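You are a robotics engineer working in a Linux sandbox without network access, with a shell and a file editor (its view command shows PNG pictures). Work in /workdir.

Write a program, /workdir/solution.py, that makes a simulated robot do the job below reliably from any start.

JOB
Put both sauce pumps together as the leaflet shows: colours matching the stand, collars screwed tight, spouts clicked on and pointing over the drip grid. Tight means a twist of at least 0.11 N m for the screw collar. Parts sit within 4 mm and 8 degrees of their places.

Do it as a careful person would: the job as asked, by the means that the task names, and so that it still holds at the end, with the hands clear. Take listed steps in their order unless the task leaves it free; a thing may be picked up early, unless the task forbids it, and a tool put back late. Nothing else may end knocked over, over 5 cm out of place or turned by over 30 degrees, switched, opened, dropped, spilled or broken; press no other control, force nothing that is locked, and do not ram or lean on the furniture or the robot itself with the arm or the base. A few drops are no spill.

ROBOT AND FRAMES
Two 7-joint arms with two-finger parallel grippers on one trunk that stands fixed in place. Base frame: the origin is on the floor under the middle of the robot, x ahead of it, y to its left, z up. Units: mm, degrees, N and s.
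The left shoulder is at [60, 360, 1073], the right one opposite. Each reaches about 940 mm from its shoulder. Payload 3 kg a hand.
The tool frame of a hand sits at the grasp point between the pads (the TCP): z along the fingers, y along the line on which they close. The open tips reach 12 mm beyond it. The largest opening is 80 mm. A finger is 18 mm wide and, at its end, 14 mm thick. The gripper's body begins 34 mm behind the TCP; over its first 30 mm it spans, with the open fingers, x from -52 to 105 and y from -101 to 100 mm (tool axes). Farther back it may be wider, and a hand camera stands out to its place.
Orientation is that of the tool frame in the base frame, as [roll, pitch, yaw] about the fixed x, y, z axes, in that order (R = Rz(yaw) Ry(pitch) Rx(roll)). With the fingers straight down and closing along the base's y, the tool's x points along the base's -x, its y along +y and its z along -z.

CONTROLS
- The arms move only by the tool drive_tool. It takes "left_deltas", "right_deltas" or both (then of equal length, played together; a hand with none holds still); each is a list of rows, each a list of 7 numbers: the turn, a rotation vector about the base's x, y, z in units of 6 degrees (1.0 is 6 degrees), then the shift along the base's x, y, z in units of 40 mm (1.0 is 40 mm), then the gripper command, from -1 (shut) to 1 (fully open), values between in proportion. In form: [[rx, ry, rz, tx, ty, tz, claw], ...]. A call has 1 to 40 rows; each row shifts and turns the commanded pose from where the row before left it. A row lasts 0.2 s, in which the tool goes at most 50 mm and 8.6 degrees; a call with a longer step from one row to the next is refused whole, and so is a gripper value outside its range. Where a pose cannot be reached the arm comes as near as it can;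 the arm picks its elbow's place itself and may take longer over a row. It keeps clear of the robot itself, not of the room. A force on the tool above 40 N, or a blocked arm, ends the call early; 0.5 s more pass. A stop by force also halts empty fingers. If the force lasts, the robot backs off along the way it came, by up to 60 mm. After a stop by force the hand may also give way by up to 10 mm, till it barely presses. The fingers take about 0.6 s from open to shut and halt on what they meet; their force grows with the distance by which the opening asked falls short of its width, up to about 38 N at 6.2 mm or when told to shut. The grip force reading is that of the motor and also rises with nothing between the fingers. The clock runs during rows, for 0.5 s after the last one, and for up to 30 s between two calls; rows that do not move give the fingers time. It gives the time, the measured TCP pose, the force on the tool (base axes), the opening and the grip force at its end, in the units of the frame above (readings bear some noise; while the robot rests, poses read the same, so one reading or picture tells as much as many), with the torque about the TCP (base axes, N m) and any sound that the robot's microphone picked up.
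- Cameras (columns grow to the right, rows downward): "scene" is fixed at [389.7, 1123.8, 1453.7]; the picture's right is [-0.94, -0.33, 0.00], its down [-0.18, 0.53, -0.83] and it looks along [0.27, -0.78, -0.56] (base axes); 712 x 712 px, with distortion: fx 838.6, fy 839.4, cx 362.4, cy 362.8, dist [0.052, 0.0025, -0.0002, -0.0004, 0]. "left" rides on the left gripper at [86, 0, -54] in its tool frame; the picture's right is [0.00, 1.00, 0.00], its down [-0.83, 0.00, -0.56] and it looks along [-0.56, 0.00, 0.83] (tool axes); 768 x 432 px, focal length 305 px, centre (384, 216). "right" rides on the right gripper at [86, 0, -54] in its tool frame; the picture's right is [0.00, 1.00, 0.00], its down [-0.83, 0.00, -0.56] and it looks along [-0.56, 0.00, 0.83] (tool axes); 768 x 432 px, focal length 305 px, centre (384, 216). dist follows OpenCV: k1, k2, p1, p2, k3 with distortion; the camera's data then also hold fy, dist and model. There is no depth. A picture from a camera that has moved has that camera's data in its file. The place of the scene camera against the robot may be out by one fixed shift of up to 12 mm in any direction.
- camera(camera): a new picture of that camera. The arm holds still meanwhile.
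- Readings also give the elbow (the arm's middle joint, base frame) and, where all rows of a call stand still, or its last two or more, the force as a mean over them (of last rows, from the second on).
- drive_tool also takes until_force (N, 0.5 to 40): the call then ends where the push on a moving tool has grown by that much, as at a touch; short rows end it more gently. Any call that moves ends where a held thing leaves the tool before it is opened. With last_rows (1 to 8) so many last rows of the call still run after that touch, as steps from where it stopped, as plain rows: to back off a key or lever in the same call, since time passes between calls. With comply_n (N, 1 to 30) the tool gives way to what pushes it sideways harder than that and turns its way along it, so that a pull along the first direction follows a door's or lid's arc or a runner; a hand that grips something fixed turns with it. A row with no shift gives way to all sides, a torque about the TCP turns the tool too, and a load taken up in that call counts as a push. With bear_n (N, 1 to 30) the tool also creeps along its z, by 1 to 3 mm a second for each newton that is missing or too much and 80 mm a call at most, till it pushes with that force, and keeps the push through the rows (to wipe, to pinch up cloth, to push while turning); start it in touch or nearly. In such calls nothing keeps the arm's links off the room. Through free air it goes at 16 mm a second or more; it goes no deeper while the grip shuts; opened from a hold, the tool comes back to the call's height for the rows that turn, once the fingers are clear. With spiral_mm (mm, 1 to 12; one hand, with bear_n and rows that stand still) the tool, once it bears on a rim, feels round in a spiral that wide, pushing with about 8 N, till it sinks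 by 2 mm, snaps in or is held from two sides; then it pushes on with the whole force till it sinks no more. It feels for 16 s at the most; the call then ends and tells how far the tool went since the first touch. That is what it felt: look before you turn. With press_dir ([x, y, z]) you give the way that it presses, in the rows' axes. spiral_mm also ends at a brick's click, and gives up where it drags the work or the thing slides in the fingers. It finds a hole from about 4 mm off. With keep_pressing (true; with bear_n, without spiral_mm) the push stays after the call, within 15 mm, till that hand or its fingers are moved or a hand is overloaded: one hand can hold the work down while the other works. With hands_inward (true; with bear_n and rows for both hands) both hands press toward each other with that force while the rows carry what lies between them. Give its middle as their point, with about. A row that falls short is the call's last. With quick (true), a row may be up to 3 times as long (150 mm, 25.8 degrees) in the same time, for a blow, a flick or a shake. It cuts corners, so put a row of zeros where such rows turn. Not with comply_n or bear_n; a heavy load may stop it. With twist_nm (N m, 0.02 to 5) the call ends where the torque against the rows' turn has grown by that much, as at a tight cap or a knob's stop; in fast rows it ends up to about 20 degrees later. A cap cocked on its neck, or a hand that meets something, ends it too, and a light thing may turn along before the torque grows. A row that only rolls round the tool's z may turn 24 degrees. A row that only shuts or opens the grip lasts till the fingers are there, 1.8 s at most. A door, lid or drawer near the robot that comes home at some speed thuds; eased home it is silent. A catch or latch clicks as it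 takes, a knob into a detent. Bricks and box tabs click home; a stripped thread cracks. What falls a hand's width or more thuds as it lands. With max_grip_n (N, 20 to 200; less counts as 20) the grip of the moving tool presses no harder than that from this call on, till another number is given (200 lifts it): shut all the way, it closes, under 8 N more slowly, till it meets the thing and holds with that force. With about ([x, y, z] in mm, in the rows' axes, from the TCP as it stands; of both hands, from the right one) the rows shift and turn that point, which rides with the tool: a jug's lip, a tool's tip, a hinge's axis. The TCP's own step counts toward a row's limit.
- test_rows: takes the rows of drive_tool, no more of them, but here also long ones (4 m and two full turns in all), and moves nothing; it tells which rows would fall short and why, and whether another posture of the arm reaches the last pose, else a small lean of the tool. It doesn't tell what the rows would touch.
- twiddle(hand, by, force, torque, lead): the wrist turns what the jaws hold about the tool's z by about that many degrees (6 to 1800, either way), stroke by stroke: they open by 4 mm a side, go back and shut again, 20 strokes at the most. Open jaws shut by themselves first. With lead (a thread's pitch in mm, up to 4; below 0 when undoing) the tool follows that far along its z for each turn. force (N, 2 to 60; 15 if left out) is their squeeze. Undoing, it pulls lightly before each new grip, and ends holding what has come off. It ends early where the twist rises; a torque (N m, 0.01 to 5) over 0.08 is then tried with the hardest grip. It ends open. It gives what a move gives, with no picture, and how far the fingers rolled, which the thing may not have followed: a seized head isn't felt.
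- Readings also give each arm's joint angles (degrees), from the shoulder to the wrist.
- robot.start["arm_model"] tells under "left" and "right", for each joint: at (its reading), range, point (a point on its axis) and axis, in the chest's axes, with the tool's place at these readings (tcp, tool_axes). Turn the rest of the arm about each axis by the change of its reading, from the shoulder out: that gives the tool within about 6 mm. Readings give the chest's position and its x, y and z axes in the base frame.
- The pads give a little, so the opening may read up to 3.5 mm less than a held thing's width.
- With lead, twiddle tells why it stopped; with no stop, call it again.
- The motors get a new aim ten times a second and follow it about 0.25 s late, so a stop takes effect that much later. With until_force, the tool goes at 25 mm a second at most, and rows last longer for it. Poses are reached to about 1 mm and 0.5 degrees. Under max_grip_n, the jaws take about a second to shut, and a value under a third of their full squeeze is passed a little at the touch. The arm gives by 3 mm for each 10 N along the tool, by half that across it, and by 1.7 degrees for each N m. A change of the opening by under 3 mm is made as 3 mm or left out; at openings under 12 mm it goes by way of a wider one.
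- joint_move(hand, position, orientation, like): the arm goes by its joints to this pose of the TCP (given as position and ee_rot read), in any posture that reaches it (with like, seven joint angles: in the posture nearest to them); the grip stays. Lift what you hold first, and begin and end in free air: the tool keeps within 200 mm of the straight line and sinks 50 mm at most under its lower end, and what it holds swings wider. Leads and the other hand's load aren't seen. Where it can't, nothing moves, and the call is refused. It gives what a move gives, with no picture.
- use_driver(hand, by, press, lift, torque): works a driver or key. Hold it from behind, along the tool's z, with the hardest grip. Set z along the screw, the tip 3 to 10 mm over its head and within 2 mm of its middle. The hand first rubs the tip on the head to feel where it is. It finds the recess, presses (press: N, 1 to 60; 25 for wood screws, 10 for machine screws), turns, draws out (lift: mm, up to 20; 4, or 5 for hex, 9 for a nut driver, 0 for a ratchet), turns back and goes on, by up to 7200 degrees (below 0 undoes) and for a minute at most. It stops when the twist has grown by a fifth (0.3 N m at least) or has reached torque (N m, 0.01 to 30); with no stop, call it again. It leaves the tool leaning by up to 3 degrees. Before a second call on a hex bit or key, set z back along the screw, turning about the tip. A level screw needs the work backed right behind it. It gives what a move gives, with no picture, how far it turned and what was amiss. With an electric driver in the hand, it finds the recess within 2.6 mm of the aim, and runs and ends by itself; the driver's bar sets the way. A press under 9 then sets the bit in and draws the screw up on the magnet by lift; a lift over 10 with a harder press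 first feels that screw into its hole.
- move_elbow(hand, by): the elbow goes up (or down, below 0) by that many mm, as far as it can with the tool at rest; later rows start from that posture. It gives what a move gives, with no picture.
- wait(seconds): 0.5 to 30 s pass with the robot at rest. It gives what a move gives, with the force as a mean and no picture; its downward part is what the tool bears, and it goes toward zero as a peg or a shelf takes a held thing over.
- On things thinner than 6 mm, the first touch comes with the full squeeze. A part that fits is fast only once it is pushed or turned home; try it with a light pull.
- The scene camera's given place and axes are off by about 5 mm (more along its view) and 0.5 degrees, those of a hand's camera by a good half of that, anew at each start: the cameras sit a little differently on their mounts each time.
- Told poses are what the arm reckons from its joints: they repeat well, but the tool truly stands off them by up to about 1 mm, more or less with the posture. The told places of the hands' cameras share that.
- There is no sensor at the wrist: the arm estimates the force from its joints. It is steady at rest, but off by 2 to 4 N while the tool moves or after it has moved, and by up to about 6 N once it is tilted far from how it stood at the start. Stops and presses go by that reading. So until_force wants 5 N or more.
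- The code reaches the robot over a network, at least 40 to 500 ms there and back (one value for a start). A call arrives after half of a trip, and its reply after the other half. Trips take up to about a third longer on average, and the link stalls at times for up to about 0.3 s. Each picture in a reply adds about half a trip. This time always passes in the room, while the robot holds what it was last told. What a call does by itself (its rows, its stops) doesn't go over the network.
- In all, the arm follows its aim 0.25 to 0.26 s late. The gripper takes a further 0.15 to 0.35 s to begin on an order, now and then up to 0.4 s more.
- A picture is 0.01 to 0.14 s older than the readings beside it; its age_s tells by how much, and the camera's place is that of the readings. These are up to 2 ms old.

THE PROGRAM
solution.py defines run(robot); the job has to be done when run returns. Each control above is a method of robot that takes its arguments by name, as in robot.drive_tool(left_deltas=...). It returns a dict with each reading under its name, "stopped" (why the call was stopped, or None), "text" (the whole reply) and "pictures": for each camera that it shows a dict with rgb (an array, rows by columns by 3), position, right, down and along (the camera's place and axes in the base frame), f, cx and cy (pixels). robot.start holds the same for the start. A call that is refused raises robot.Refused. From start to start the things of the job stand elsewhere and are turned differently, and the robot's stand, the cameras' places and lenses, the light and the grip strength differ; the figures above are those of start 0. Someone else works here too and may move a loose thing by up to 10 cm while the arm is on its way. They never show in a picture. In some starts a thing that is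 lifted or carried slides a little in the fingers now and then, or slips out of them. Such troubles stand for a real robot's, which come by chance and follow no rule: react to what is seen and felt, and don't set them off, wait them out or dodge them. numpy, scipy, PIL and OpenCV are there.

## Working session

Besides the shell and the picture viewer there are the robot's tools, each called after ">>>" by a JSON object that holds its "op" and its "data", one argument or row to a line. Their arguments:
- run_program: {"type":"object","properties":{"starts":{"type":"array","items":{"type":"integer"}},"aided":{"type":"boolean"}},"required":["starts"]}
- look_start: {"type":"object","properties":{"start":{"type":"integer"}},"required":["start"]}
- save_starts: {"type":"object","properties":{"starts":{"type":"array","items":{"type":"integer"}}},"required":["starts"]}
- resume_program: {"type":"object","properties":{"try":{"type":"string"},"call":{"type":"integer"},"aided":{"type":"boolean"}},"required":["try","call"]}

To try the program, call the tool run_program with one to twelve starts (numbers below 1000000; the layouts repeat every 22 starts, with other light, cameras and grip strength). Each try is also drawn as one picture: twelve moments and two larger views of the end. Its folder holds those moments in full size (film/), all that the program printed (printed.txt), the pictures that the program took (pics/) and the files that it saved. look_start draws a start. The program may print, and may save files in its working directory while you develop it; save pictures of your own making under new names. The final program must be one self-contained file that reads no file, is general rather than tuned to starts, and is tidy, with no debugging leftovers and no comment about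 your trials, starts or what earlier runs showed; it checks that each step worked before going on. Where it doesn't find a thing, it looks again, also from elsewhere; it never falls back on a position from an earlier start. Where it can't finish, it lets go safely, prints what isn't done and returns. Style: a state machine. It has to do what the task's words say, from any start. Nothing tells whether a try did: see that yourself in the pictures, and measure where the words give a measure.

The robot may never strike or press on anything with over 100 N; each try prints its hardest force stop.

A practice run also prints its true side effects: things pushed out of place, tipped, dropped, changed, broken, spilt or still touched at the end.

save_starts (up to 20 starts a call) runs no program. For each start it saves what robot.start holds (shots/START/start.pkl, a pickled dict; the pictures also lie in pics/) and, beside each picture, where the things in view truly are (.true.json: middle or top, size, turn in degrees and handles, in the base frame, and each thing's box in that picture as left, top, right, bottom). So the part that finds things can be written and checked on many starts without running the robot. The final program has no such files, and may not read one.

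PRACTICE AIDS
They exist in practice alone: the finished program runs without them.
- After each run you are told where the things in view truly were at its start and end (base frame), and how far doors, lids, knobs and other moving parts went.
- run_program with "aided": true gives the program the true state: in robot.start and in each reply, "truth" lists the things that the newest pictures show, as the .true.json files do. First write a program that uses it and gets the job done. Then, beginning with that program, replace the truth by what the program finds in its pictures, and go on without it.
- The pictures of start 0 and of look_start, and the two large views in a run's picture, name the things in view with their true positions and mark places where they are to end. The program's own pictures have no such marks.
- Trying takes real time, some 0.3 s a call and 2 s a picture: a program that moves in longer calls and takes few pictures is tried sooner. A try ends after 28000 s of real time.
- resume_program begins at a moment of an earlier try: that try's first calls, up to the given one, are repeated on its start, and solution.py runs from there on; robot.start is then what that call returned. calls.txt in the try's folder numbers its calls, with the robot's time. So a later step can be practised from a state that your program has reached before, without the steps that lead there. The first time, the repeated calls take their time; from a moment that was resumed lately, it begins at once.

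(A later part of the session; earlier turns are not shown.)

```bash
cd /workdir && wc -l src/*.py && ls tmp | head -200 && ls drops.txt steps.txt 2>&1
```

```text
    12 src/a_head.py
   226 src/b_geometry.py
    44 src/c_shapes.py
    73 src/d_kinematics.py
   225 src/e_views.py
   330 src/f_finding.py
   162 src/g_kinds.py
   227 src/h_planning.py
   388 src/i_scene.py
   135 src/j_arm.py
   434 src/k_job.py
  2256 total
a.png
a.txt
a1.py
a2.py
a3.py
a4.py
b.png
b.txt
b1.py
b2.py
c1.py
c2.py
c3.py
c4.py
c5.py
c6.py
c7.py
cal100.pkl
cal101.pkl
cal102.pkl
cal103.pkl
cal104.pkl
cal105.pkl
cal106.pkl
cal107.pkl
cal108.pkl
cal109.pkl
cal110.pkl
cal111.pkl
cal112.pkl
cal113.pkl
cal114.pkl
cal115.pkl
cal116.pkl
cal117.pkl
cal118.pkl
cal119.pkl
cal120.pkl
cal121.pkl
cls.py
col.pkl
col.py
col2.py
conv.pkl
crop.py
dims.pkl
dims.py
dims2.py
dims3.py
e.py
e1.py
e10.py
e11.py
e12.py
e13.py
e2.py
e3.py
e4.py
e5.py
e6.py
e7.py
e8.py
e9.py
ed.py
f1.py
final_027.py
follow.pkl
k.py
lab.py
lay.py
leaf.png
leanres.pkl
leans.pkl
lg.sh
m.png
m0.png
m1.png
m2.png
mont.py
o.txt
o1.txt
o2.txt
ov.py
p1.py
p1a.txt
p1b.txt
p1d.py
p2.py
p2a.txt
p2b.txt
p3.py
p4.py
p5.py
p6.py
pool.npy
r1.py
r2.py
r2_0.pkl
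r2_1.pkl
r3.py
refine.pkl
s1.py
s2.py
s259.pkl
s3.py
s4.py
s5.py
scene0.pkl
scene1.pkl
scene10.pkl
scene11.pkl
scene12.pkl
scene13.pkl
scene14.pkl
scene15.pkl
scene16.pkl
scene17.pkl
scene18.pkl
scene19.pkl
scene2.pkl
scene20.pkl
scene21.pkl
scene3.pkl
scene4.pkl
scene5.pkl
scene6.pkl
scene7.pkl
scene8.pkl
scene9.pkl
searches.pkl
src_028
st.py
sv.py
t1.py
t2.py
t3.py
tk.py
tri.py
truth.py
unused.py
v1.py
x1.py
x10.py
x11.py
x12.py
x13.py
x14.py
x15.py
x16.py
x2.py
x3.py
x4.py
x5.py
x6.py
x7.py
x8.py
x9.py
y1.py
y2.py
y3.py
y4.py
y5.py
z1.py
z10.py
z2.py
z2a.txt
z2b.txt
z3.py
z4.py
z5.py
z5a.txt
z5b.txt
z6.py
z7.py
z8.py
z9.py
ls: cannot access 'drops.txt': No such file or directory
ls: cannot access 'steps.txt': No such file or directory
```

```bash
cd /workdir && cat src/a_head.py src/b_geometry.py src/c_shapes.py
```

```text
"""Assembles two sauce pumps on their stand with a two-armed robot."""
import collections
import contextlib
import itertools

import cv2
import numpy as np
from scipy import ndimage
from scipy.spatial.transform import Rotation

X, Y, Z = UPRIGHT = np.eye(3)
HANDS = ("left", "right")


# --------------------------------------------------------------------------
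# Poses and convex solids
# --------------------------------------------------------------------------

def unit(v):
    v = np.asarray(v, float)
    return v / np.maximum(np.linalg.norm(v, axis=-1, keepdims=True), 1e-12)


def turn(axis, degrees):
    return Rotation.from_rotvec(np.asarray(axis, float) * degrees, degrees=True).as_matrix()


def rotation_vector(matrix):
    return Rotation.from_matrix(matrix).as_rotvec(degrees=True)


def angle_between(a, b):
    return float(np.degrees(np.arccos(np.clip(unit(a) @ unit(b), -1, 1))))


def align(a, b):
    """The smallest rotation that takes direction a to direction b."""
    return turn(unit(np.cross(a, b)), angle_between(a, b))


def heading(v):
    return float(np.degrees(np.arctan2(v[1], v[0])))


def wrap(degrees):
    return (degrees + 180) % 360 - 180


def grid(*spans):
    return np.array(list(itertools.product(*spans)), float)


def across(axis):
    u = unit(np.cross(axis, X if abs(axis[0]) < 0.9 else Y))
    return u, np.cross(axis, u)


class Pose:
    def __init__(self, position=(0, 0, 0), rotation=np.eye(3)):
        self.p = np.array(position, float)
        self.R = np.array(rotation, float)

    def __matmul__(self, other):
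        return Pose(self(other.p), self.R @ other.R)

    def __call__(self, points):
        return np.asarray(points, float) @ self.R.T + self.p

    def local(self, points):
        return (np.asarray(points, float) - self.p) @ self.R

    def inverse(self):
        return Pose(-self.R.T @ self.p, self.R.T)

    def shifted(self, shift):
        return Pose(self.p + shift, self.R)

    def turned(self, rotation, about):
        return Pose(about + rotation @ (self.p - about), rotation @ self.R)

    @property
    def axis(self):
        return self.R[:, 2]


def placed(points, places, rotations):
    """The points of one body at each of many poses."""
    return points @ rotations.transpose(0, 2, 1) + places[:, None]


def line(a, b, step):
    """Evenly spaced samples of a straight edge: rows of point and tangent."""
    a, b = np.asarray(a, float), np.asarray(b, float)
    count = max(2, round(np.linalg.norm(b - a) / step + 0.01))
    share = (np.arange(count)[:, None] + 0.75) / (count + 0.5)
    return np.hstack([a + share * (b - a), np.tile(unit(b - a), (count, 1))])


def polygon(corners, step):
    return np.vstack([line(a, b, step) for a, b in zip(corners, np.roll(corners, -1, 0))])


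def rectangle(x, y, z, step):
    return polygon([(x[0], y[0], z), (x[1], y[0], z), (x[1], y[1], z), (x[0], y[1], z)], step)


def circle(centre, axis, radius, step):
    u, v = across(axis)
    angles = np.linspace(0, 2 * np.pi, max(10, round(2 * np.pi * radius / step)), endpoint=False)[:, None]
    return np.hstack([centre + radius * (np.cos(angles) * u + np.sin(angles) * v),
                      np.cos(angles) * v - np.sin(angles) * u])


class Solid:
    """A convex body, bounded by the planes normals . p <= offsets."""

    def __init__(self, normals, corners):
        self.normals = unit(normals)
        self.corners = np.asarray(corners, float)
        self.offsets = (self.corners @ self.normals.T).max(0)

    def distance(self, points):
        return (points @ self.normals.T - self.offsets).max(-1)

    def hides(self, eye, points, grow):
        room = self.offsets + grow - self.normals @ eye
        rate = (points - eye) @ self.normals.T
        share = room / np.where(np.abs(rate) < 1e-9, 1e-9, rate)
        enter = np.where(rate < -1e-9, share, 0).max(1)
        leave = np.where(rate >= -1e-9, share, 1).min(1)
        return np.maximum(enter, 0) < np.minimum(leave, 1)

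    def cores(self):
        """Points inside across which the fingers may close."""
        return self.corners.mean(0)[None]

    def edges(self, step):
        return np.zeros((0, 6))

    def limbs(self, eye, step):
        """The outlines of curved faces, which depend on the eye's place."""
        return np.zeros((0, 6))


class Box(Solid):
    def __init__(self, x, y, z):
        self.spans = x, y, z
        super().__init__(np.vstack([np.eye(3), -np.eye(3)]), grid(x, y, z))

    def cores(self):
        return grid(*({min(low + 11, (low + high) / 2), (low + high) / 2, max(high - 11, (low + high) / 2)}
                      for low, high in self.spans))

    def edges(self, step):
        x, y, z = self.spans
        return np.vstack([rectangle(x, y, level, step) for level in z]
                         + [line((a, b, z[0]), (a, b, z[1]), step) for a in x for b in y])


class Round(Solid):
    """A cylinder or the frustum of a cone, between two points or two heights."""

    def __init__(self, start, end, radius, end_radius=None, rims=(0, 1)):
        self.ends = [np.array(e, float) if np.ndim(e) else e * Z for e in (start, end)]
        self.radii = radius, radius if end_radius is None else end_radius
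        self.rims = rims
        self.axis = unit(self.ends[1] - self.ends[0])
        self.slope = (self.radii[0] - self.radii[1]) / np.linalg.norm(self.ends[1] - self.ends[0])
        u, v = across(self.axis)
        angles = np.radians(np.arange(0, 360, 11.25))[:, None]
        spokes = np.cos(angles) * u + np.sin(angles) * v
        super().__init__(np.vstack([spokes[1::2] + self.slope * self.axis, self.axis, -self.axis]),
                         np.vstack([e + r * spokes[::2] for e, r in zip(self.ends, self.radii)]))

    def cores(self):
        return np.linspace(*self.ends, 5)[1:4]

    def edges(self, step):
        return np.vstack([np.zeros((0, 6))]
                         + [circle(self.ends[i], self.axis, self.radii[i], step) for i in self.rims])

    def limbs(self, eye, step):
        offset = eye - self.ends[0]
        height = offset @ self.axis
        radial = offset - height * self.axis
        cosine = (self.radii[0] - self.slope * height) / max(np.linalg.norm(radial), 1e-6)
        if abs(cosine) >= 1:
            return np.zeros((0, 6))
        u = unit(radial)
        v = np.cross(self.axis, u) * np.sqrt(1 - cosine ** 2)
        return np.vstack([line(self.ends[0] + self.radii[0] * s, self.ends[1] + self.radii[1] * s, step)
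                          for s in (cosine * u + v, cosine * u - v)])


class Sphere(Solid):
    def __init__(self, centre, radius):
        self.centre, self.radius = np.array(centre, float), radius
        spokes = unit([s for s in itertools.product((-1, 0, 1), repeat=3) if any(s)])
        super().__init__(spokes, self.centre + radius * spokes)
        self.offsets -= 0.12 * radius

    def distance(self, points):
        return np.linalg.norm(points - self.centre, axis=-1) - self.radius

    def limbs(self, eye, step):
        sine = self.radius / np.linalg.norm(eye - self.centre)
        toward = unit(eye - self.centre)
        return circle(self.centre + self.radius * sine * toward, toward,
                      self.radius * np.sqrt(1 - sine ** 2), step)


class Shape:
    """A thing's solids, and the further edges (marks) that show on their faces."""

    def __init__(self, solids, step, marks=(), plain=()):
        self.solids = list(solids) + list(plain)
        self.outlined = list(solids)
        self.step = step
        self.edges = np.vstack([s.edges(step) for s in solids] + list(marks))
        self.corners = np.vstack([s.corners for s in self.solids])
        self.middle = (self.corners.min(0) + self.corners.max(0)) / 2
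        self.radius = np.linalg.norm(self.corners - self.middle, axis=1).max()

    def distance(self, points):
        return np.min([s.distance(points) for s in self.solids], 0)

    def hides(self, eye, points, grow):
        rays = unit(points - eye)
        near = np.linalg.norm(np.cross(rays, self.middle - eye), axis=1) < self.radius + 2 * abs(grow)
        hidden = np.zeros(len(points), bool)
        if near.any():
            hidden[near] = np.any([s.hides(eye, points[near], grow) for s in self.solids], 0)
        return hidden

    def outline(self, eye):
        """The edge samples that an eye (in the thing's frame) can see."""
        samples = np.vstack([self.edges] + [s.limbs(eye, self.step) for s in self.outlined])
        return samples[~self.hides(eye, samples[:, :3], -0.12)]


# --------------------------------------------------------------------------
# The things' shapes (mm; the origin is at the foot, z runs up the axis)
# --------------------------------------------------------------------------

TABLE = 740.0
MAT = TABLE + 8
POCKET_X, POCKET_Y = 46.0, 20.0
HOLDERS = ((100, 60, 18.5, 14.5, 84), (-5, 90, 8, 5.25, 14), (-5, 0, 13, 9, 20), (-5, -90, 14, 10, 20))


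def span(half, middle=0):
    return middle - half, middle + half


def rack_shape(side):
    holders = [Box(span(outer, x), span(outer, side * y), (8, top)) for x, y, outer, _, top in HOLDERS]
    mouths = [rectangle(span(inner, x), span(inner, side * y), top, 6) for x, y, _, inner, top in HOLDERS]
    return Shape([Box(span(165), span(145), (0, 8))] + holders, 8, mouths)


RACKS = rack_shape(1), rack_shape(-1)
STAND = Shape([Box(span(95), (-30, 70), (0, 50)), Box(span(95), (-70, -30), (0, 6))], 5,
              [rectangle(span(28.75, x), span(36, POCKET_Y), 50, 4) for x in span(POCKET_X)]
              + [rectangle(span(36, x), (-30, -20), 50.01, 5) for x in span(POCKET_X)])
LEAFLET = Shape([Solid([X, -X, -Z, (0, 265, 58), (0, -265, 130)],
                       [(x, y, z) for x in span(210) for y, z in ((-92, 0), (96, 0), (38, 265))])], 10,
                [polygon([(-210, -92, 0), (210, -92, 0), (210, 38, 265), (-210, 38, 265)], 10)])
JAR = Shape([Box(span(28), span(35), (1.5, 90))], 4,
            [rectangle(span(25.7), span(32.7), 90, 4)]
            + [polygon([(-22.5, y, 53), (22.5, y, 53), (22.5, y, 80), (-22.5, y, 80)], 4) for y in span(35)],
            plain=[Box(span(26), span(33), (0, 1.5))])
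BARREL = Shape([Round(0, 28, 4.5), Round(28, 34, 4.5, 13.2, rims=(1,)), Round(34, 74.4, 13.2, rims=()),
                Box(span(28), span(35), (78.4, 88)), Round(88, 106, 13, rims=(1,))], 2.5,
               [circle(106 * Z, Z, 9.7, 2.5)], plain=[Box(span(25), span(32), (74.4, 78.4))])
BALL = Shape([Sphere((0, 0, 7), 7)], 1.5)
SPRING = Shape([Round(0, 34, 7.6)], 1.5)
PLUNGER = Shape([Round(0, 16, 8.3), Round(16, 61.7, 4.85, rims=()), Round(61.7, 63.5, 4.85, 3.6, rims=(1,))], 1.5)
PLUNGER_BY_TIP = Shape(PLUNGER.solids, 1.5, [circle(61.7 * Z, Z, 4.85, 0.7), circle(63.5 * Z, Z, 3.6, 1.3)])
COLLAR = Shape([Round(0, 18.7, 18.3)], 2, [circle(18.7 * Z, Z, 4.8, 1.5), circle(0 * Z, Z, 14.5, 2)])
SPOUT = Shape([Round(0, 20.4, 14), Round(20.4, 22, 14, 12.5, rims=()),
               Round((0, -12, 15.8), (0, -58, 15.8), 3.75, rims=()),
               Round((0, -58, 15.8), (0, -64, 6.7), 3.75, rims=(1,))], 2, [circle(0 * Z, Z, 5, 1.5)])
```

```bash
cd /workdir && cat src/g_kinds.py
```

```text
# --------------------------------------------------------------------------
# The gripper's bulk, and how each kind of part is held, rested and fitted
# --------------------------------------------------------------------------

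WIDE_OPEN = 80.0
FINGER = np.array([(x, y, z) for x in (-9, 0, 9) for y, z in (
    (0, 12.4), (7, 12.4), (14, 12.4), (0, 2), (15, 2), (0, -9), (16, -9), (8, -20), (26, -20), (12, -32), (30, -30))])
PALM = np.vstack([grid((-20, -7, 7, 20), np.linspace(-102, 102, 13), [-34]),
                  grid(np.linspace(-20, 20, 9), [0], [-34]),
                  grid((-32, 32), np.linspace(-102, 102, 13), (-50, -70, -92, -115)),
                  grid((-52, -40), (-16, 0, 16), (-44, -64, -84)),
                  grid((70, 90, 108), (-13, 0, 13), (-45, -65, -85)),
                  grid((-25, 25), (-92, -65, 65, 92), (-125, -160)),
                  *[circle(z * Z, Z, 46, 24)[:, :3] for z in (-130, -160, -190, -220)]])
LINK_UNDERSIDE = np.vstack([-60 * Z, circle(-48 * Z, Z, 35, 20)[:, :3]])


def finger_points(gaps):
    finger = FINGER + np.asarray(gaps, float)[..., None, None] / 2 * Y
    return np.concatenate([finger, finger * (1, -1, 1)], -2)


def tip_depth(tilt):
    """How far the fingertips reach under the TCP when the tool leans by so many degrees."""
    return 12.4 * abs(np.cos(np.radians(tilt))) + 9 * abs(np.sin(np.radians(tilt)))


Grip = collections.namedtuple("Grip", "pose width slack cost rough", defaults=[False])


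def clear_of(shape, grip):
    return shape.distance(grip.pose(np.vstack([finger_points(grip.width + 4), PALM]))).min() > 0.6


def rough_grips(shape, pose):
    """Ways to close the fingers on a part as it lies, even askew. They serve only to bring it to a stopover."""
    filling = grid(*np.linspace(shape.corners.min(0), shape.corners.max(0), 24).T)
    filling = filling[shape.distance(filling) < 0.5]
    filling, found = np.vstack([RANDOM.permutation(filling)[:3000], shape.edges[:, :3]]), []
    for yaw, tilt in grid(range(0, 360, 15), (-20, -10, 0, 15, 30, 45)):
        rotation = pose.R.T @ turn(Z, yaw) @ turn(Y, tilt) @ DOWN
        for core in np.vstack([solid.cores() for solid in shape.outlined]):
            x, y, z = ((filling - core) @ rotation).T
            between, ahead = y[(np.abs(x) < 10) & (z < 11)], y[(np.abs(x) < 4) & (np.abs(z) < 4)]
            if len(ahead) and np.ptp(between) < WIDE_OPEN - 7:
                place = core + rotation @ (0, (between.min() + between.max()) / 2, -2)
                cost = 1 + np.ptp(between) / 8 - np.ptp(ahead) / 8 + np.linalg.norm(core - filling.mean(0)) / 30
                found.append(Grip(Pose(place, rotation), np.ptp(between), 6.5, cost, True))
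    return [grip for grip in found if clear_of(shape, grip)]


def grips(width, spins, tilts, spot, slack, cost=0.0, rolls=(0,)):
    """Grips that lean either way from a part's axis, and still hold if they are made higher by the slack.

    For each tilt, spot gives the TCP's offset from the axis toward the hand, and its height."""
    found = []
    for spin, tilt, side, roll in itertools.product(spins, tilts, (1, -1), rolls):
        aside, height = spot(tilt)
        if side > 0 or tilt or aside:
            pose = Pose((side * aside, 0, height), turn(X, roll) @ turn(Y, side * tilt) @ DOWN)
            found.append(Grip(Pose(rotation=turn(Z, spin)) @ pose, width, slack, cost))
    return found


def rod_grips(width, spins, tilts, height, axis_height, cost):
    """Grips on a thin rod that lies on the table, with the fingertips just clear of the table."""
    return grips(width, spins, tilts, lambda tilt: (tip_depth(90 - tilt) + 0.6 - axis_height, height(tilt)),
                 min(axis_height - 3.5, 4), cost)


def ball_grips(offsets, tilts, cost, rolls):
    """Grips with the fingertips just clear of the table, as long as the ball's middle stays well inside the pads."""
    found = [grip for aside in offsets
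             for grip in grips(14, [0], tilts, lambda tilt: (aside, 0.6 + tip_depth(tilt)), 0, cost, rolls)]
    middles = [grip.pose.local(BALL.middle) for grip in found]
    return [grip._replace(slack=min(9.3 - z, 3)) for grip, (x, _, z) in zip(found, middles) if abs(x) < 6.3 and z < 9]


JAR_GRIPS = [grip for width, spin, half, cost in ((56, 90, 35, 0), (70, 0, 28, 0.4)) for grip in (
    grips(width, [spin], (0, 10, 20, 30), lambda tilt: (0, 74), 6, cost)
    + grips(width, [spin], (30, 37, 45), lambda tilt: (0.35 * half, 78), 4, cost + 0.2)
    + grips(width, [spin], (37, 45, 52, 60, 68, 75, 82), lambda tilt: (half - 11, 80), 2, cost + 0.6)
    + grips(width, [spin], (52, 60, 68, 75, 82), lambda tilt: (half - 4, 81), 2, cost + 2))]
BARREL_GRIPS = (grips(26, range(0, 180, 10), range(0, 91, 15), lambda tilt: (0, 89.5 + tip_depth(tilt)), 4)
                + grips(26.4, (-20, -10, 0, 10, 20, 75, 90, 105), range(60, 136, 15), lambda tilt: (3, 46), 6, 0.2)
                + rod_grips(9, (-6, 0, 6, 90), (82, 90, 97, 105, 120, 135), lambda tilt: 15, 8.5, 1)
                + rod_grips(9, (-6, 0, 6, 90), (82, 90, 97, 105, 120, 135), lambda tilt: 6, 6.5, 1.5)
                + grips(70, [0], range(45, 136, 15), lambda tilt: (16, 83), 8, 1)
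                + grips(56, [90], range(45, 136, 15), lambda tilt: (22, 83), 8, 1))
BALL_GRIPS = (ball_grips([0], (0, 10, 20, 30, 45), 0, [0])
              + ball_grips((-5.5, -3, 0, 5.5), (5, 12, 20, 30, 45), 1, (-4, 0, 4)))
SPRING_GRIPS = (grips(15.2, [0], (0, 10, 20, 30, 45), lambda tilt: (0, 17 + tip_depth(tilt)), 6)
                + rod_grips(15.2, [0], (30, 45, 60, 75, 90), lambda tilt: 15 + tip_depth(tilt), 7.6, 0.3))
PLUNGER_GRIPS = (grips(9.7, [0], (0, 10, 20, 30, 45), lambda tilt: (0, 52), 10)
                 + rod_grips(9.7, [0], (45, 60, 75, 90), lambda tilt: 48, 5.8, 0.3)
                 + rod_grips(16.6, [0], (60, 75, 90, 105, 120, 135), lambda tilt: 8, 8.3, 0.5))
COLLAR_GRIPS = (grips(36.6, [0], (0, 7, 15, 30), lambda tilt: (0, 5 + tip_depth(tilt)), 5)
                + grips(36.6, [0], (15, 30, 45, 60), lambda tilt: (0, 1.5 + tip_depth(tilt)), 5, 0.3)
                + grips(36.6, [0], (120, 135, 150, 180), lambda tilt: (0, 17.2 - tip_depth(tilt)), 5, 0.3))
SPOUT_GRIPS = (grips(28, (-120, -105, -90, -75, -60, 60, 75, 90, 105, 120), (0, 10, 20, 30, 45),
                     lambda tilt: (0, 2 + tip_depth(tilt)), 10)
               + grips(28, (-9, 9, 171, 189), (40, 45, 52, 60), lambda tilt: (8, 3), 3, 1)
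               + grips(28, (-9, 9, 171, 189), (120, 135), lambda tilt: (9, 0), 3, 1))


class Kind:
    """A kind of part. The heights over the table are those at which its foot meets the pump, is let go, and ends."""

    def __init__(self, name, look, ways, period, heights, hidden=False, reversible=False):
        self.name, self.look, self.shape, self.period, self.hidden = name, look, look.shape, period, hidden
        self.entry, self.release, self.home = heights
        self.grips = [grip for grip in ways if clear_of(self.shape, grip)]
        self.symmetries = [Pose(rotation=turn(Z, angle)) for angle in range(0, 360, period or 5)]
        if reversible:
            self.symmetries += [pose.turned(turn(X, 180), self.shape.middle) for pose in self.symmetries]
        self.swivels = range(0, 360 if period == 360 else 1, 45)

    @property
    def step(self):
        return [self in step for step in LEAFLET_STEPS].index(True)


def jar_kind(name, colours):
    look = Look(JAR, [(colours, 1, None)], 3.5, [MAT + 42], 80, [UPRIGHT, turn(X, 90), turn(Y, 90)],
                doubles=[swivels(JAR.middle, X, 180)])
    return Kind(name, look, JAR_GRIPS, 180, (50, 8, 8))


def spout_kind(name, colours):
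    doubles = [swivels(11 * Z, axis, step) for axis, step in ((Z, 5), (unit((0, -45, 4.8)), 15), (Y, 180))]
    look = Look(SPOUT, [(colours, 0.6, lambda x, y, z: y > -14), (colours, 0.4, lambda x, y, z: y < -18)], 2,
                [MAT, MAT + 8], 30, [UPRIGHT, turn(X, 9) @ turn(Y, 90), turn(X, 9) @ turn(Y, -90)], doubles=doubles)
    return Kind(name, look, SPOUT_GRIPS, 360, (167.5, 158.3, 157))


JARS = jar_kind("sesame oil jar", YELLOW), jar_kind("soy sauce jar", BLACK)
BARRELS = Kind("barrel", Look(BARREL, [(WHITE, 0.7, lambda x, y, z: z > 70), (WHITE, 0.3, lambda x, y, z: z < 70)],
                              2.5, [MAT + 24, MAT + 78], 40, [turn(Y, 73.3), turn(X, 68.7)],
                              doubles=[swivels(83.2 * Z, X, 180), swivels(0 * Z, Z, 6)[:29]]),
               BARREL_GRIPS, 180, (23.6, 20, 20))
BALLS = Kind("ball", Look(BALL, [(CHROME, 1, None)], 2.5, [TABLE + 7, MAT + 7], 30),
             BALL_GRIPS, 0, (126.5, 126.5, 57), hidden=True)
SPRINGS = Kind("spring", Look(SPRING, [(CHROME, 1, None)], 2, [MAT, MAT + 12], 60, [UPRIGHT, turn(Y, -90)]),
               SPRING_GRIPS, 0, (126, 112, 71), hidden=True, reversible=True)
PLUNGERS = Kind("plunger", Look(PLUNGER, [(paint(green=1, dark=0), 0.7, lambda x, y, z: z < 16),
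                                          (CHROME, 0.3, lambda x, y, z: z > 18)],
                                2, [MAT, MAT + 8], 30, [UPRIGHT, turn(Y, -94.3)]),
                PLUNGER_GRIPS, 0, (126, 104.3, 104.3))
COLLARS = Kind("collar", Look(COLLAR, [(STEEL, 1, None)], 2.5, [MAT, MAT + 8], 60, [UPRIGHT, turn(Y, -90)],
                              doubles=[swivels(COLLAR.middle, X, 180)]),
               COLLAR_GRIPS, 0, (167.5, 121.5, 112))
SPOUTS = spout_kind("sesame oil spout", YELLOW), spout_kind("soy sauce spout", BLACK)
LEAFLET_STEPS = [JARS, (BARRELS,) * 2, (BALLS,) * 2, (SPRINGS,) * 2, (PLUNGERS,) * 2, (COLLARS,) * 2, SPOUTS]
SEARCH_ORDER = [*JARS, BARRELS, *SPOUTS, COLLARS, PLUNGERS, SPRINGS, BALLS]

RACK_LOOK = Look(RACKS[0], [(paint(teal=1, dark=0, grey=0, light=0, orange=0, green=0), 1, None)],
                 8, [MAT], 100, loose=False)
STAND_LOOK = Look(STAND, [(STEEL, 0.85, lambda x, y, z: (z > 44) & (y > -18) | (y < -32)),
                          (YELLOW, 0.15, lambda x, y, z: (z > 47) & (y < -21) & (x < -12) & (x > -80))],
                  4, [TABLE + 48], 80, loose=False)
```

```bash
cd /workdir && cat src/h_planning.py
```

```text
# --------------------------------------------------------------------------
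# Planning grips, stopovers and viewpoints
# --------------------------------------------------------------------------

CRUISE = TABLE + 125
STOPOVER_COST, CRAMPED_COST = 4.0, 10.0
SPOUT_GRIP_HEIGHT = 15


class Setback(Exception):
    """A step did not work out and has to be tried again."""


class Refusal(Setback):
    """The robot refused an order, and nothing moved."""


class Surroundings:
    """What stands in the arms' way, as reliefs widened by several margins."""

    def __init__(self, things):
        relief = Relief(things)
        self.reliefs = {margin: relief.widened(margin) for margin in (0, 2, 6, 14, 30)}

    def room(self, points, places, rotations, margin):
        return self.reliefs[margin].clearance(placed(points, places, rotations))

    def lift(self, places, rotations, gaps, slacks):
        """How far each tool pose must rise for the gripper to be clear, and where the slack leaves it no margin."""
        roomy, bare = (np.maximum(0.6 - self.room(finger_points(gaps), places, rotations, fingers),
                                  2 - self.room(PALM, places, rotations, palm)) for fingers, palm in ((2, 6), (0, 2)))
        return np.maximum(np.where(roomy > slacks, bare, roomy), 0), roomy > slacks

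    def lifted(self, tool, gap, slack):
        (lift,), _ = self.lift(tool.p[None], tool.R[None], gap, slack)
        if lift > slack + 2:
            raise Setback("there is no room for the planned grip")
        return tool.shifted(lift * Z)

    def arm_room(self, hand, joints):
        elbow, wrist, hinge, _, _ = forward(hand, joints)
        links = [wrist + 35 * hinge, wrist - 35 * hinge] + [wrist + share * (elbow - wrist) for share in (0.2, 0.4)]
        return self.reliefs[30].clearance(np.concatenate([link[:, None] + LINK_UNDERSIDE for link in links], 1))

    def strain(self, hand, places, rotations, rise):
        """The strain of coming down on each tool pose from so far above (infinite if the arm can't)."""
        low, strain = postures(hand, places, rotations)
        high, more = postures(hand, places + rise * Z, rotations)
        awkward = (np.abs(high - low).max(1) > 45) | (self.arm_room(hand, low) < 8)
        return np.where(awkward, np.inf, (strain + more) / 2)

    def path_room(self, hand, start, end, points):
        """The least clearance of the arm, and of points that ride on the tool, on a move by the joints."""
        joints = np.linspace(start, end, 25)
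        _, _, _, places, rotations = forward(hand, joints)
        return min(self.room(points, places, rotations, 30).min(), self.arm_room(hand, joints).min())


def hover_rise(kind, pose):
    """How far above this pose a part travels."""
    return max(CRUISE - pose(kind.shape.corners)[:, 2].min(), kind.entry - kind.release + 50)


class Holds:
    """All ways to hold a part at one pose: each grip in each of its symmetric variants, by either hand."""

    def __init__(self, kind, ways, pose, surroundings, shunned=()):
        self.pose, self.variants = pose, len(kind.symmetries)
        upmost = Pose(rotation=turn(Z, 0 if kind.period else heading(Z @ pose.R)))
        turned = [pose @ upmost @ symmetry for symmetry in kind.symmetries]
        spots, frames = np.array([way.pose.p for way in ways]), np.array([way.pose.R for way in ways])
        self.places = np.stack([each(spots) for each in turned], 1).reshape(-1, 3)
        self.rotations = np.stack([each.R @ frames for each in turned], 1).reshape(-1, 3, 3)
        self.openings, self.slacks = np.repeat([(way.width, way.slack) for way in ways], self.variants, 0).T * 1.0
        self.costs = np.full((len(HANDS), len(self.places)), np.inf)
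        chosen = np.flatnonzero((np.abs(self.rotations[:, 2, 1]) < 0.52) & (self.rotations[:, 2, 2] < 0.05))
        for part in np.array_split(chosen, len(chosen) // 300 + 1):
            self.rate(part, surroundings, hover_rise(kind, pose))
        for hand, rotation in shunned:
            self.costs[HANDS.index(hand)] += 3 * (np.einsum("nij,ij->n", self.rotations, rotation) > 2.8)
        self.best = self.costs.reshape(len(HANDS), len(ways), -1).min(2)

    def rate(self, chosen, surroundings, rise):
        places, rotations, widths = self.places[chosen], self.rotations[chosen], self.openings[chosen]
        narrow, wide = widths + 7, np.minimum(widths + 15, WIDE_OPEN)
        lifts, cramped = surroundings.lift(places, rotations, narrow, self.slacks[chosen])
        places = places + lifts[:, None] * Z
        tight = surroundings.room(finger_points(wide), places, rotations, 6) < 0.3
        self.openings[chosen] = np.where(tight, narrow, wide)
        costs = (tight + CRAMPED_COST * cramped + lifts / self.slacks[chosen]
                 + np.clip(1 - surroundings.room(PALM, places, rotations, 14) / 8, 0, 1)
                 + 10 * rotations[:, 2, 1] ** 2 + 0.6 * (1 + rotations[:, 2, 2]))
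        free = lifts <= self.slacks[chosen]
        for row, hand in zip(self.costs, HANDS):
            row[chosen[free]] = costs[free] + 0.5 * surroundings.strain(hand, places[free], rotations[free], rise)

    def cost(self, hand):
        return self.best[HANDS.index(hand)].min()

    def choice(self, hand, way=0):
        """The tool's pose and the opening for the grip's best variant."""
        first = way * self.variants
        index = first + self.costs[HANDS.index(hand), first:first + self.variants].argmin()
        return Pose(self.places[index], self.rotations[index]), self.openings[index]


def rests_for(part, rough):
    """A standing jar stays so; a part that lies on its head may have to be moved as it is."""
    rests = [UPRIGHT] if part.kind in JARS and part.pose.axis[2] > 0.5 else part.kind.look.rests
    return rests + [part.pose.R] * int(rough and part.pose.axis[2] < -0.2)


def stopovers(part, rests, surroundings, table):
    """Poses in which the part can rest on flat, free ground that both hands reach."""
    relief, shape, kind = surroundings.reliefs[0], part.shape, part.kind
    inside = cv2.fillConvexPoly(np.zeros(relief.SIZE, np.uint8), relief.cells(table)[:, ::-1].astype(np.int32), 1)
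    room, inland = Relief([]), Relief([])
    inland.heights = relief.CELL * ndimage.distance_transform_edt(inside)
    room.heights = np.minimum(inland.heights - 24, relief.CELL * sum(
        ndimage.distance_transform_edt(np.abs(relief.heights - level) < 0.5) for level in (TABLE, MAT)))
    spots = grid(*(np.arange(table[:, i].min(), table[:, i].max(), 6) for i in (0, 1)), [0])
    reach = np.max([np.linalg.norm((spots - shoulder)[:, :2], axis=1) for shoulder in SHOULDERS.values()], 0)
    merits = (np.minimum(room.under(spots), shape.radius + 20) - 0.15 * np.maximum(reach - 700, 0)
              - 0.3 * np.maximum(130 - inland.under(spots), 0))
    merits[room.under(spots) < 15] = -np.inf
    outline = np.vstack([shape.corners, shape.edges[:, :3]]) - shape.middle
    outline = np.vstack([outline, outline / 2])
    poses = []
    for _ in range(8):
        spot = spots[merits.argmax()]
        merits[np.linalg.norm(spots - spot, axis=1) < 45] = -np.inf
        for rest in rests:
            for yaw in range(0, (kind.period or 1) if rest[2, 2] == 1 else 360, 30):
                rotation = turn(Z, yaw) @ rest
                points = spot + outline @ rotation.T
                if room.under(points).min() > 6:
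                    middle = spot + (relief.under(spot) - points[:, 2].min()) * Z
                    poses.append(Pose(middle - rotation @ shape.middle, rotation))
    return poses


Transfer = collections.namedtuple("Transfer", "cost part hand grip tool opening stopover")


def fitting_cost(grip):
    """Parts are best fitted with the tool upright and, if it leans, with the camera on top."""
    return np.inf if grip.rough else 2.5 * (1 + grip.pose.R[2, 2]) + max(-grip.pose.R[2, 0], 0)


def seatings(kind, ways, goal, surroundings, shunned=()):
    """The holds at the goal; a spout may also go on pointing elsewhere, at the cost of turning it afterwards."""
    found = [Holds(kind, ways, goal @ Pose(rotation=turn(Z, yaw)), surroundings, shunned) for yaw in kind.swivels]
    for holds in found[1:]:
        holds.best += STOPOVER_COST
    return found


def best_rough_grips(part, surroundings, shunned):
    """For each lean and turn of the tool, the rough grip that is easiest to make."""
    ways = rough_grips(part.shape, part.pose)
    if not ways:
        return []
    costs = np.minimum(Holds(part.kind, ways, part.pose, surroundings, shunned).best.min(0), 20)
    ranked = [ways[i] for i in np.argsort(-costs - [way.cost for way in ways])]
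    return list({way.pose.R.tobytes(): way for way in ranked}.values())


def plan_transfer(part, ways, now, goal, later, table, shunned, fitting):
    """The first leg of the cheapest way to bring a part to its goal. Unless it is due for fitting, it stops over."""
    kind = part.kind
    own = np.array([grip.cost for grip in ways])
    start = Holds(kind, ways, part.pose, now, shunned)
    onward = np.min([holds.best for holds in seatings(kind, ways, goal, later)], 0)
    onward += [fitting_cost(grip) for grip in ways]
    options, stops = [onward + (0 if fitting else np.inf)], []
    if (start.best + own + options[0]).min() > STOPOVER_COST + 0.5 and np.isfinite(start.best.min()):
        stops = stopovers(part, rests_for(part, ways[-1].rough), later, table)
    if stops:
        costs = np.array([Holds(kind, ways, stop, later).best for stop in stops])
        for _ in range(3):
            through = costs + STOPOVER_COST + (costs + own + onward).min((1, 2))[:, None, None]
            onward = np.minimum(through.min(0), onward)
        options += list(through)
    totals = start.best + own + np.array(options)
    option, hand, way = np.unravel_index(totals.argmin(), totals.shape)
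    return Transfer(totals.min(), part, HANDS[hand], ways[way], *start.choice(HANDS[hand], way),
                    ([None] + stops)[option])


def nearest_hand(point):
    return min(HANDS, key=lambda hand: np.linalg.norm(point - SHOULDERS[hand]))


def upright_tool(hand, place):
    """The reachable tool pose at the place that points down the most nearly."""
    outward = unit((place - SHOULDERS[hand]) * (1, 1, 0))
    for lean in range(15):
        tool = Pose(place, turn(np.cross(outward, Z), lean) @ turn(Z, heading(outward)) @ DOWN)
        if all(posture(hand, tool.shifted(4 * outward - back * tool.axis)) is not None for back in (0, 55)):
            return tool
    raise Setback("the pump stands out of reach")


def turning_grip(hand, spout, degrees):
    """The tool pose across a fitted spout's head from which the wrist can turn it by so many degrees."""
    tool = upright_tool(hand, spout(SPOUT_GRIP_HEIGHT * Z))
    rolls = [wrap(heading(tool.R[:, 0]) - heading(spout.R[:, 0]) + side) for side in (90, -90)]
    return tool @ Pose(rotation=turn(Z, min(rolls, key=lambda roll: abs(roll - degrees / 2))))


def viewpoints(arm, target, distance, count, surroundings, overhead=False):
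    """Tool poses from which the hand's camera sees the target from different sides, or from straight above."""
    spins, tilts = grid(range(0, 360, 15), (15, 25, 35) if overhead else (-10, 0, 10, 20, 30)).T
    rotations = turns(2, np.radians(spins)) @ turns(1, np.radians(tilts)) @ DOWN
    sights = -Z if overhead else rotations @ arm.camera_in_tool.axis
    places = target - distance * sights - rotations @ arm.camera_in_tool.p
    joints, costs = postures(arm.hand, places, rotations)
    costs[surroundings.room(np.vstack([finger_points(WIDE_OPEN), PALM]), places, rotations, 14) < 8] = np.inf
    costs += np.abs(joints - arm.joints).max(1) / 120 + (tilts / 25) ** 2 * (not overhead)
    poses = []
    while len(poses) < count and np.isfinite(costs.min()):
        best = costs.argmin()
        poses.append(Pose(places[best], rotations[best]))
        costs[np.abs(wrap(spins - spins[best])) < 70] = np.inf
    return poses
```

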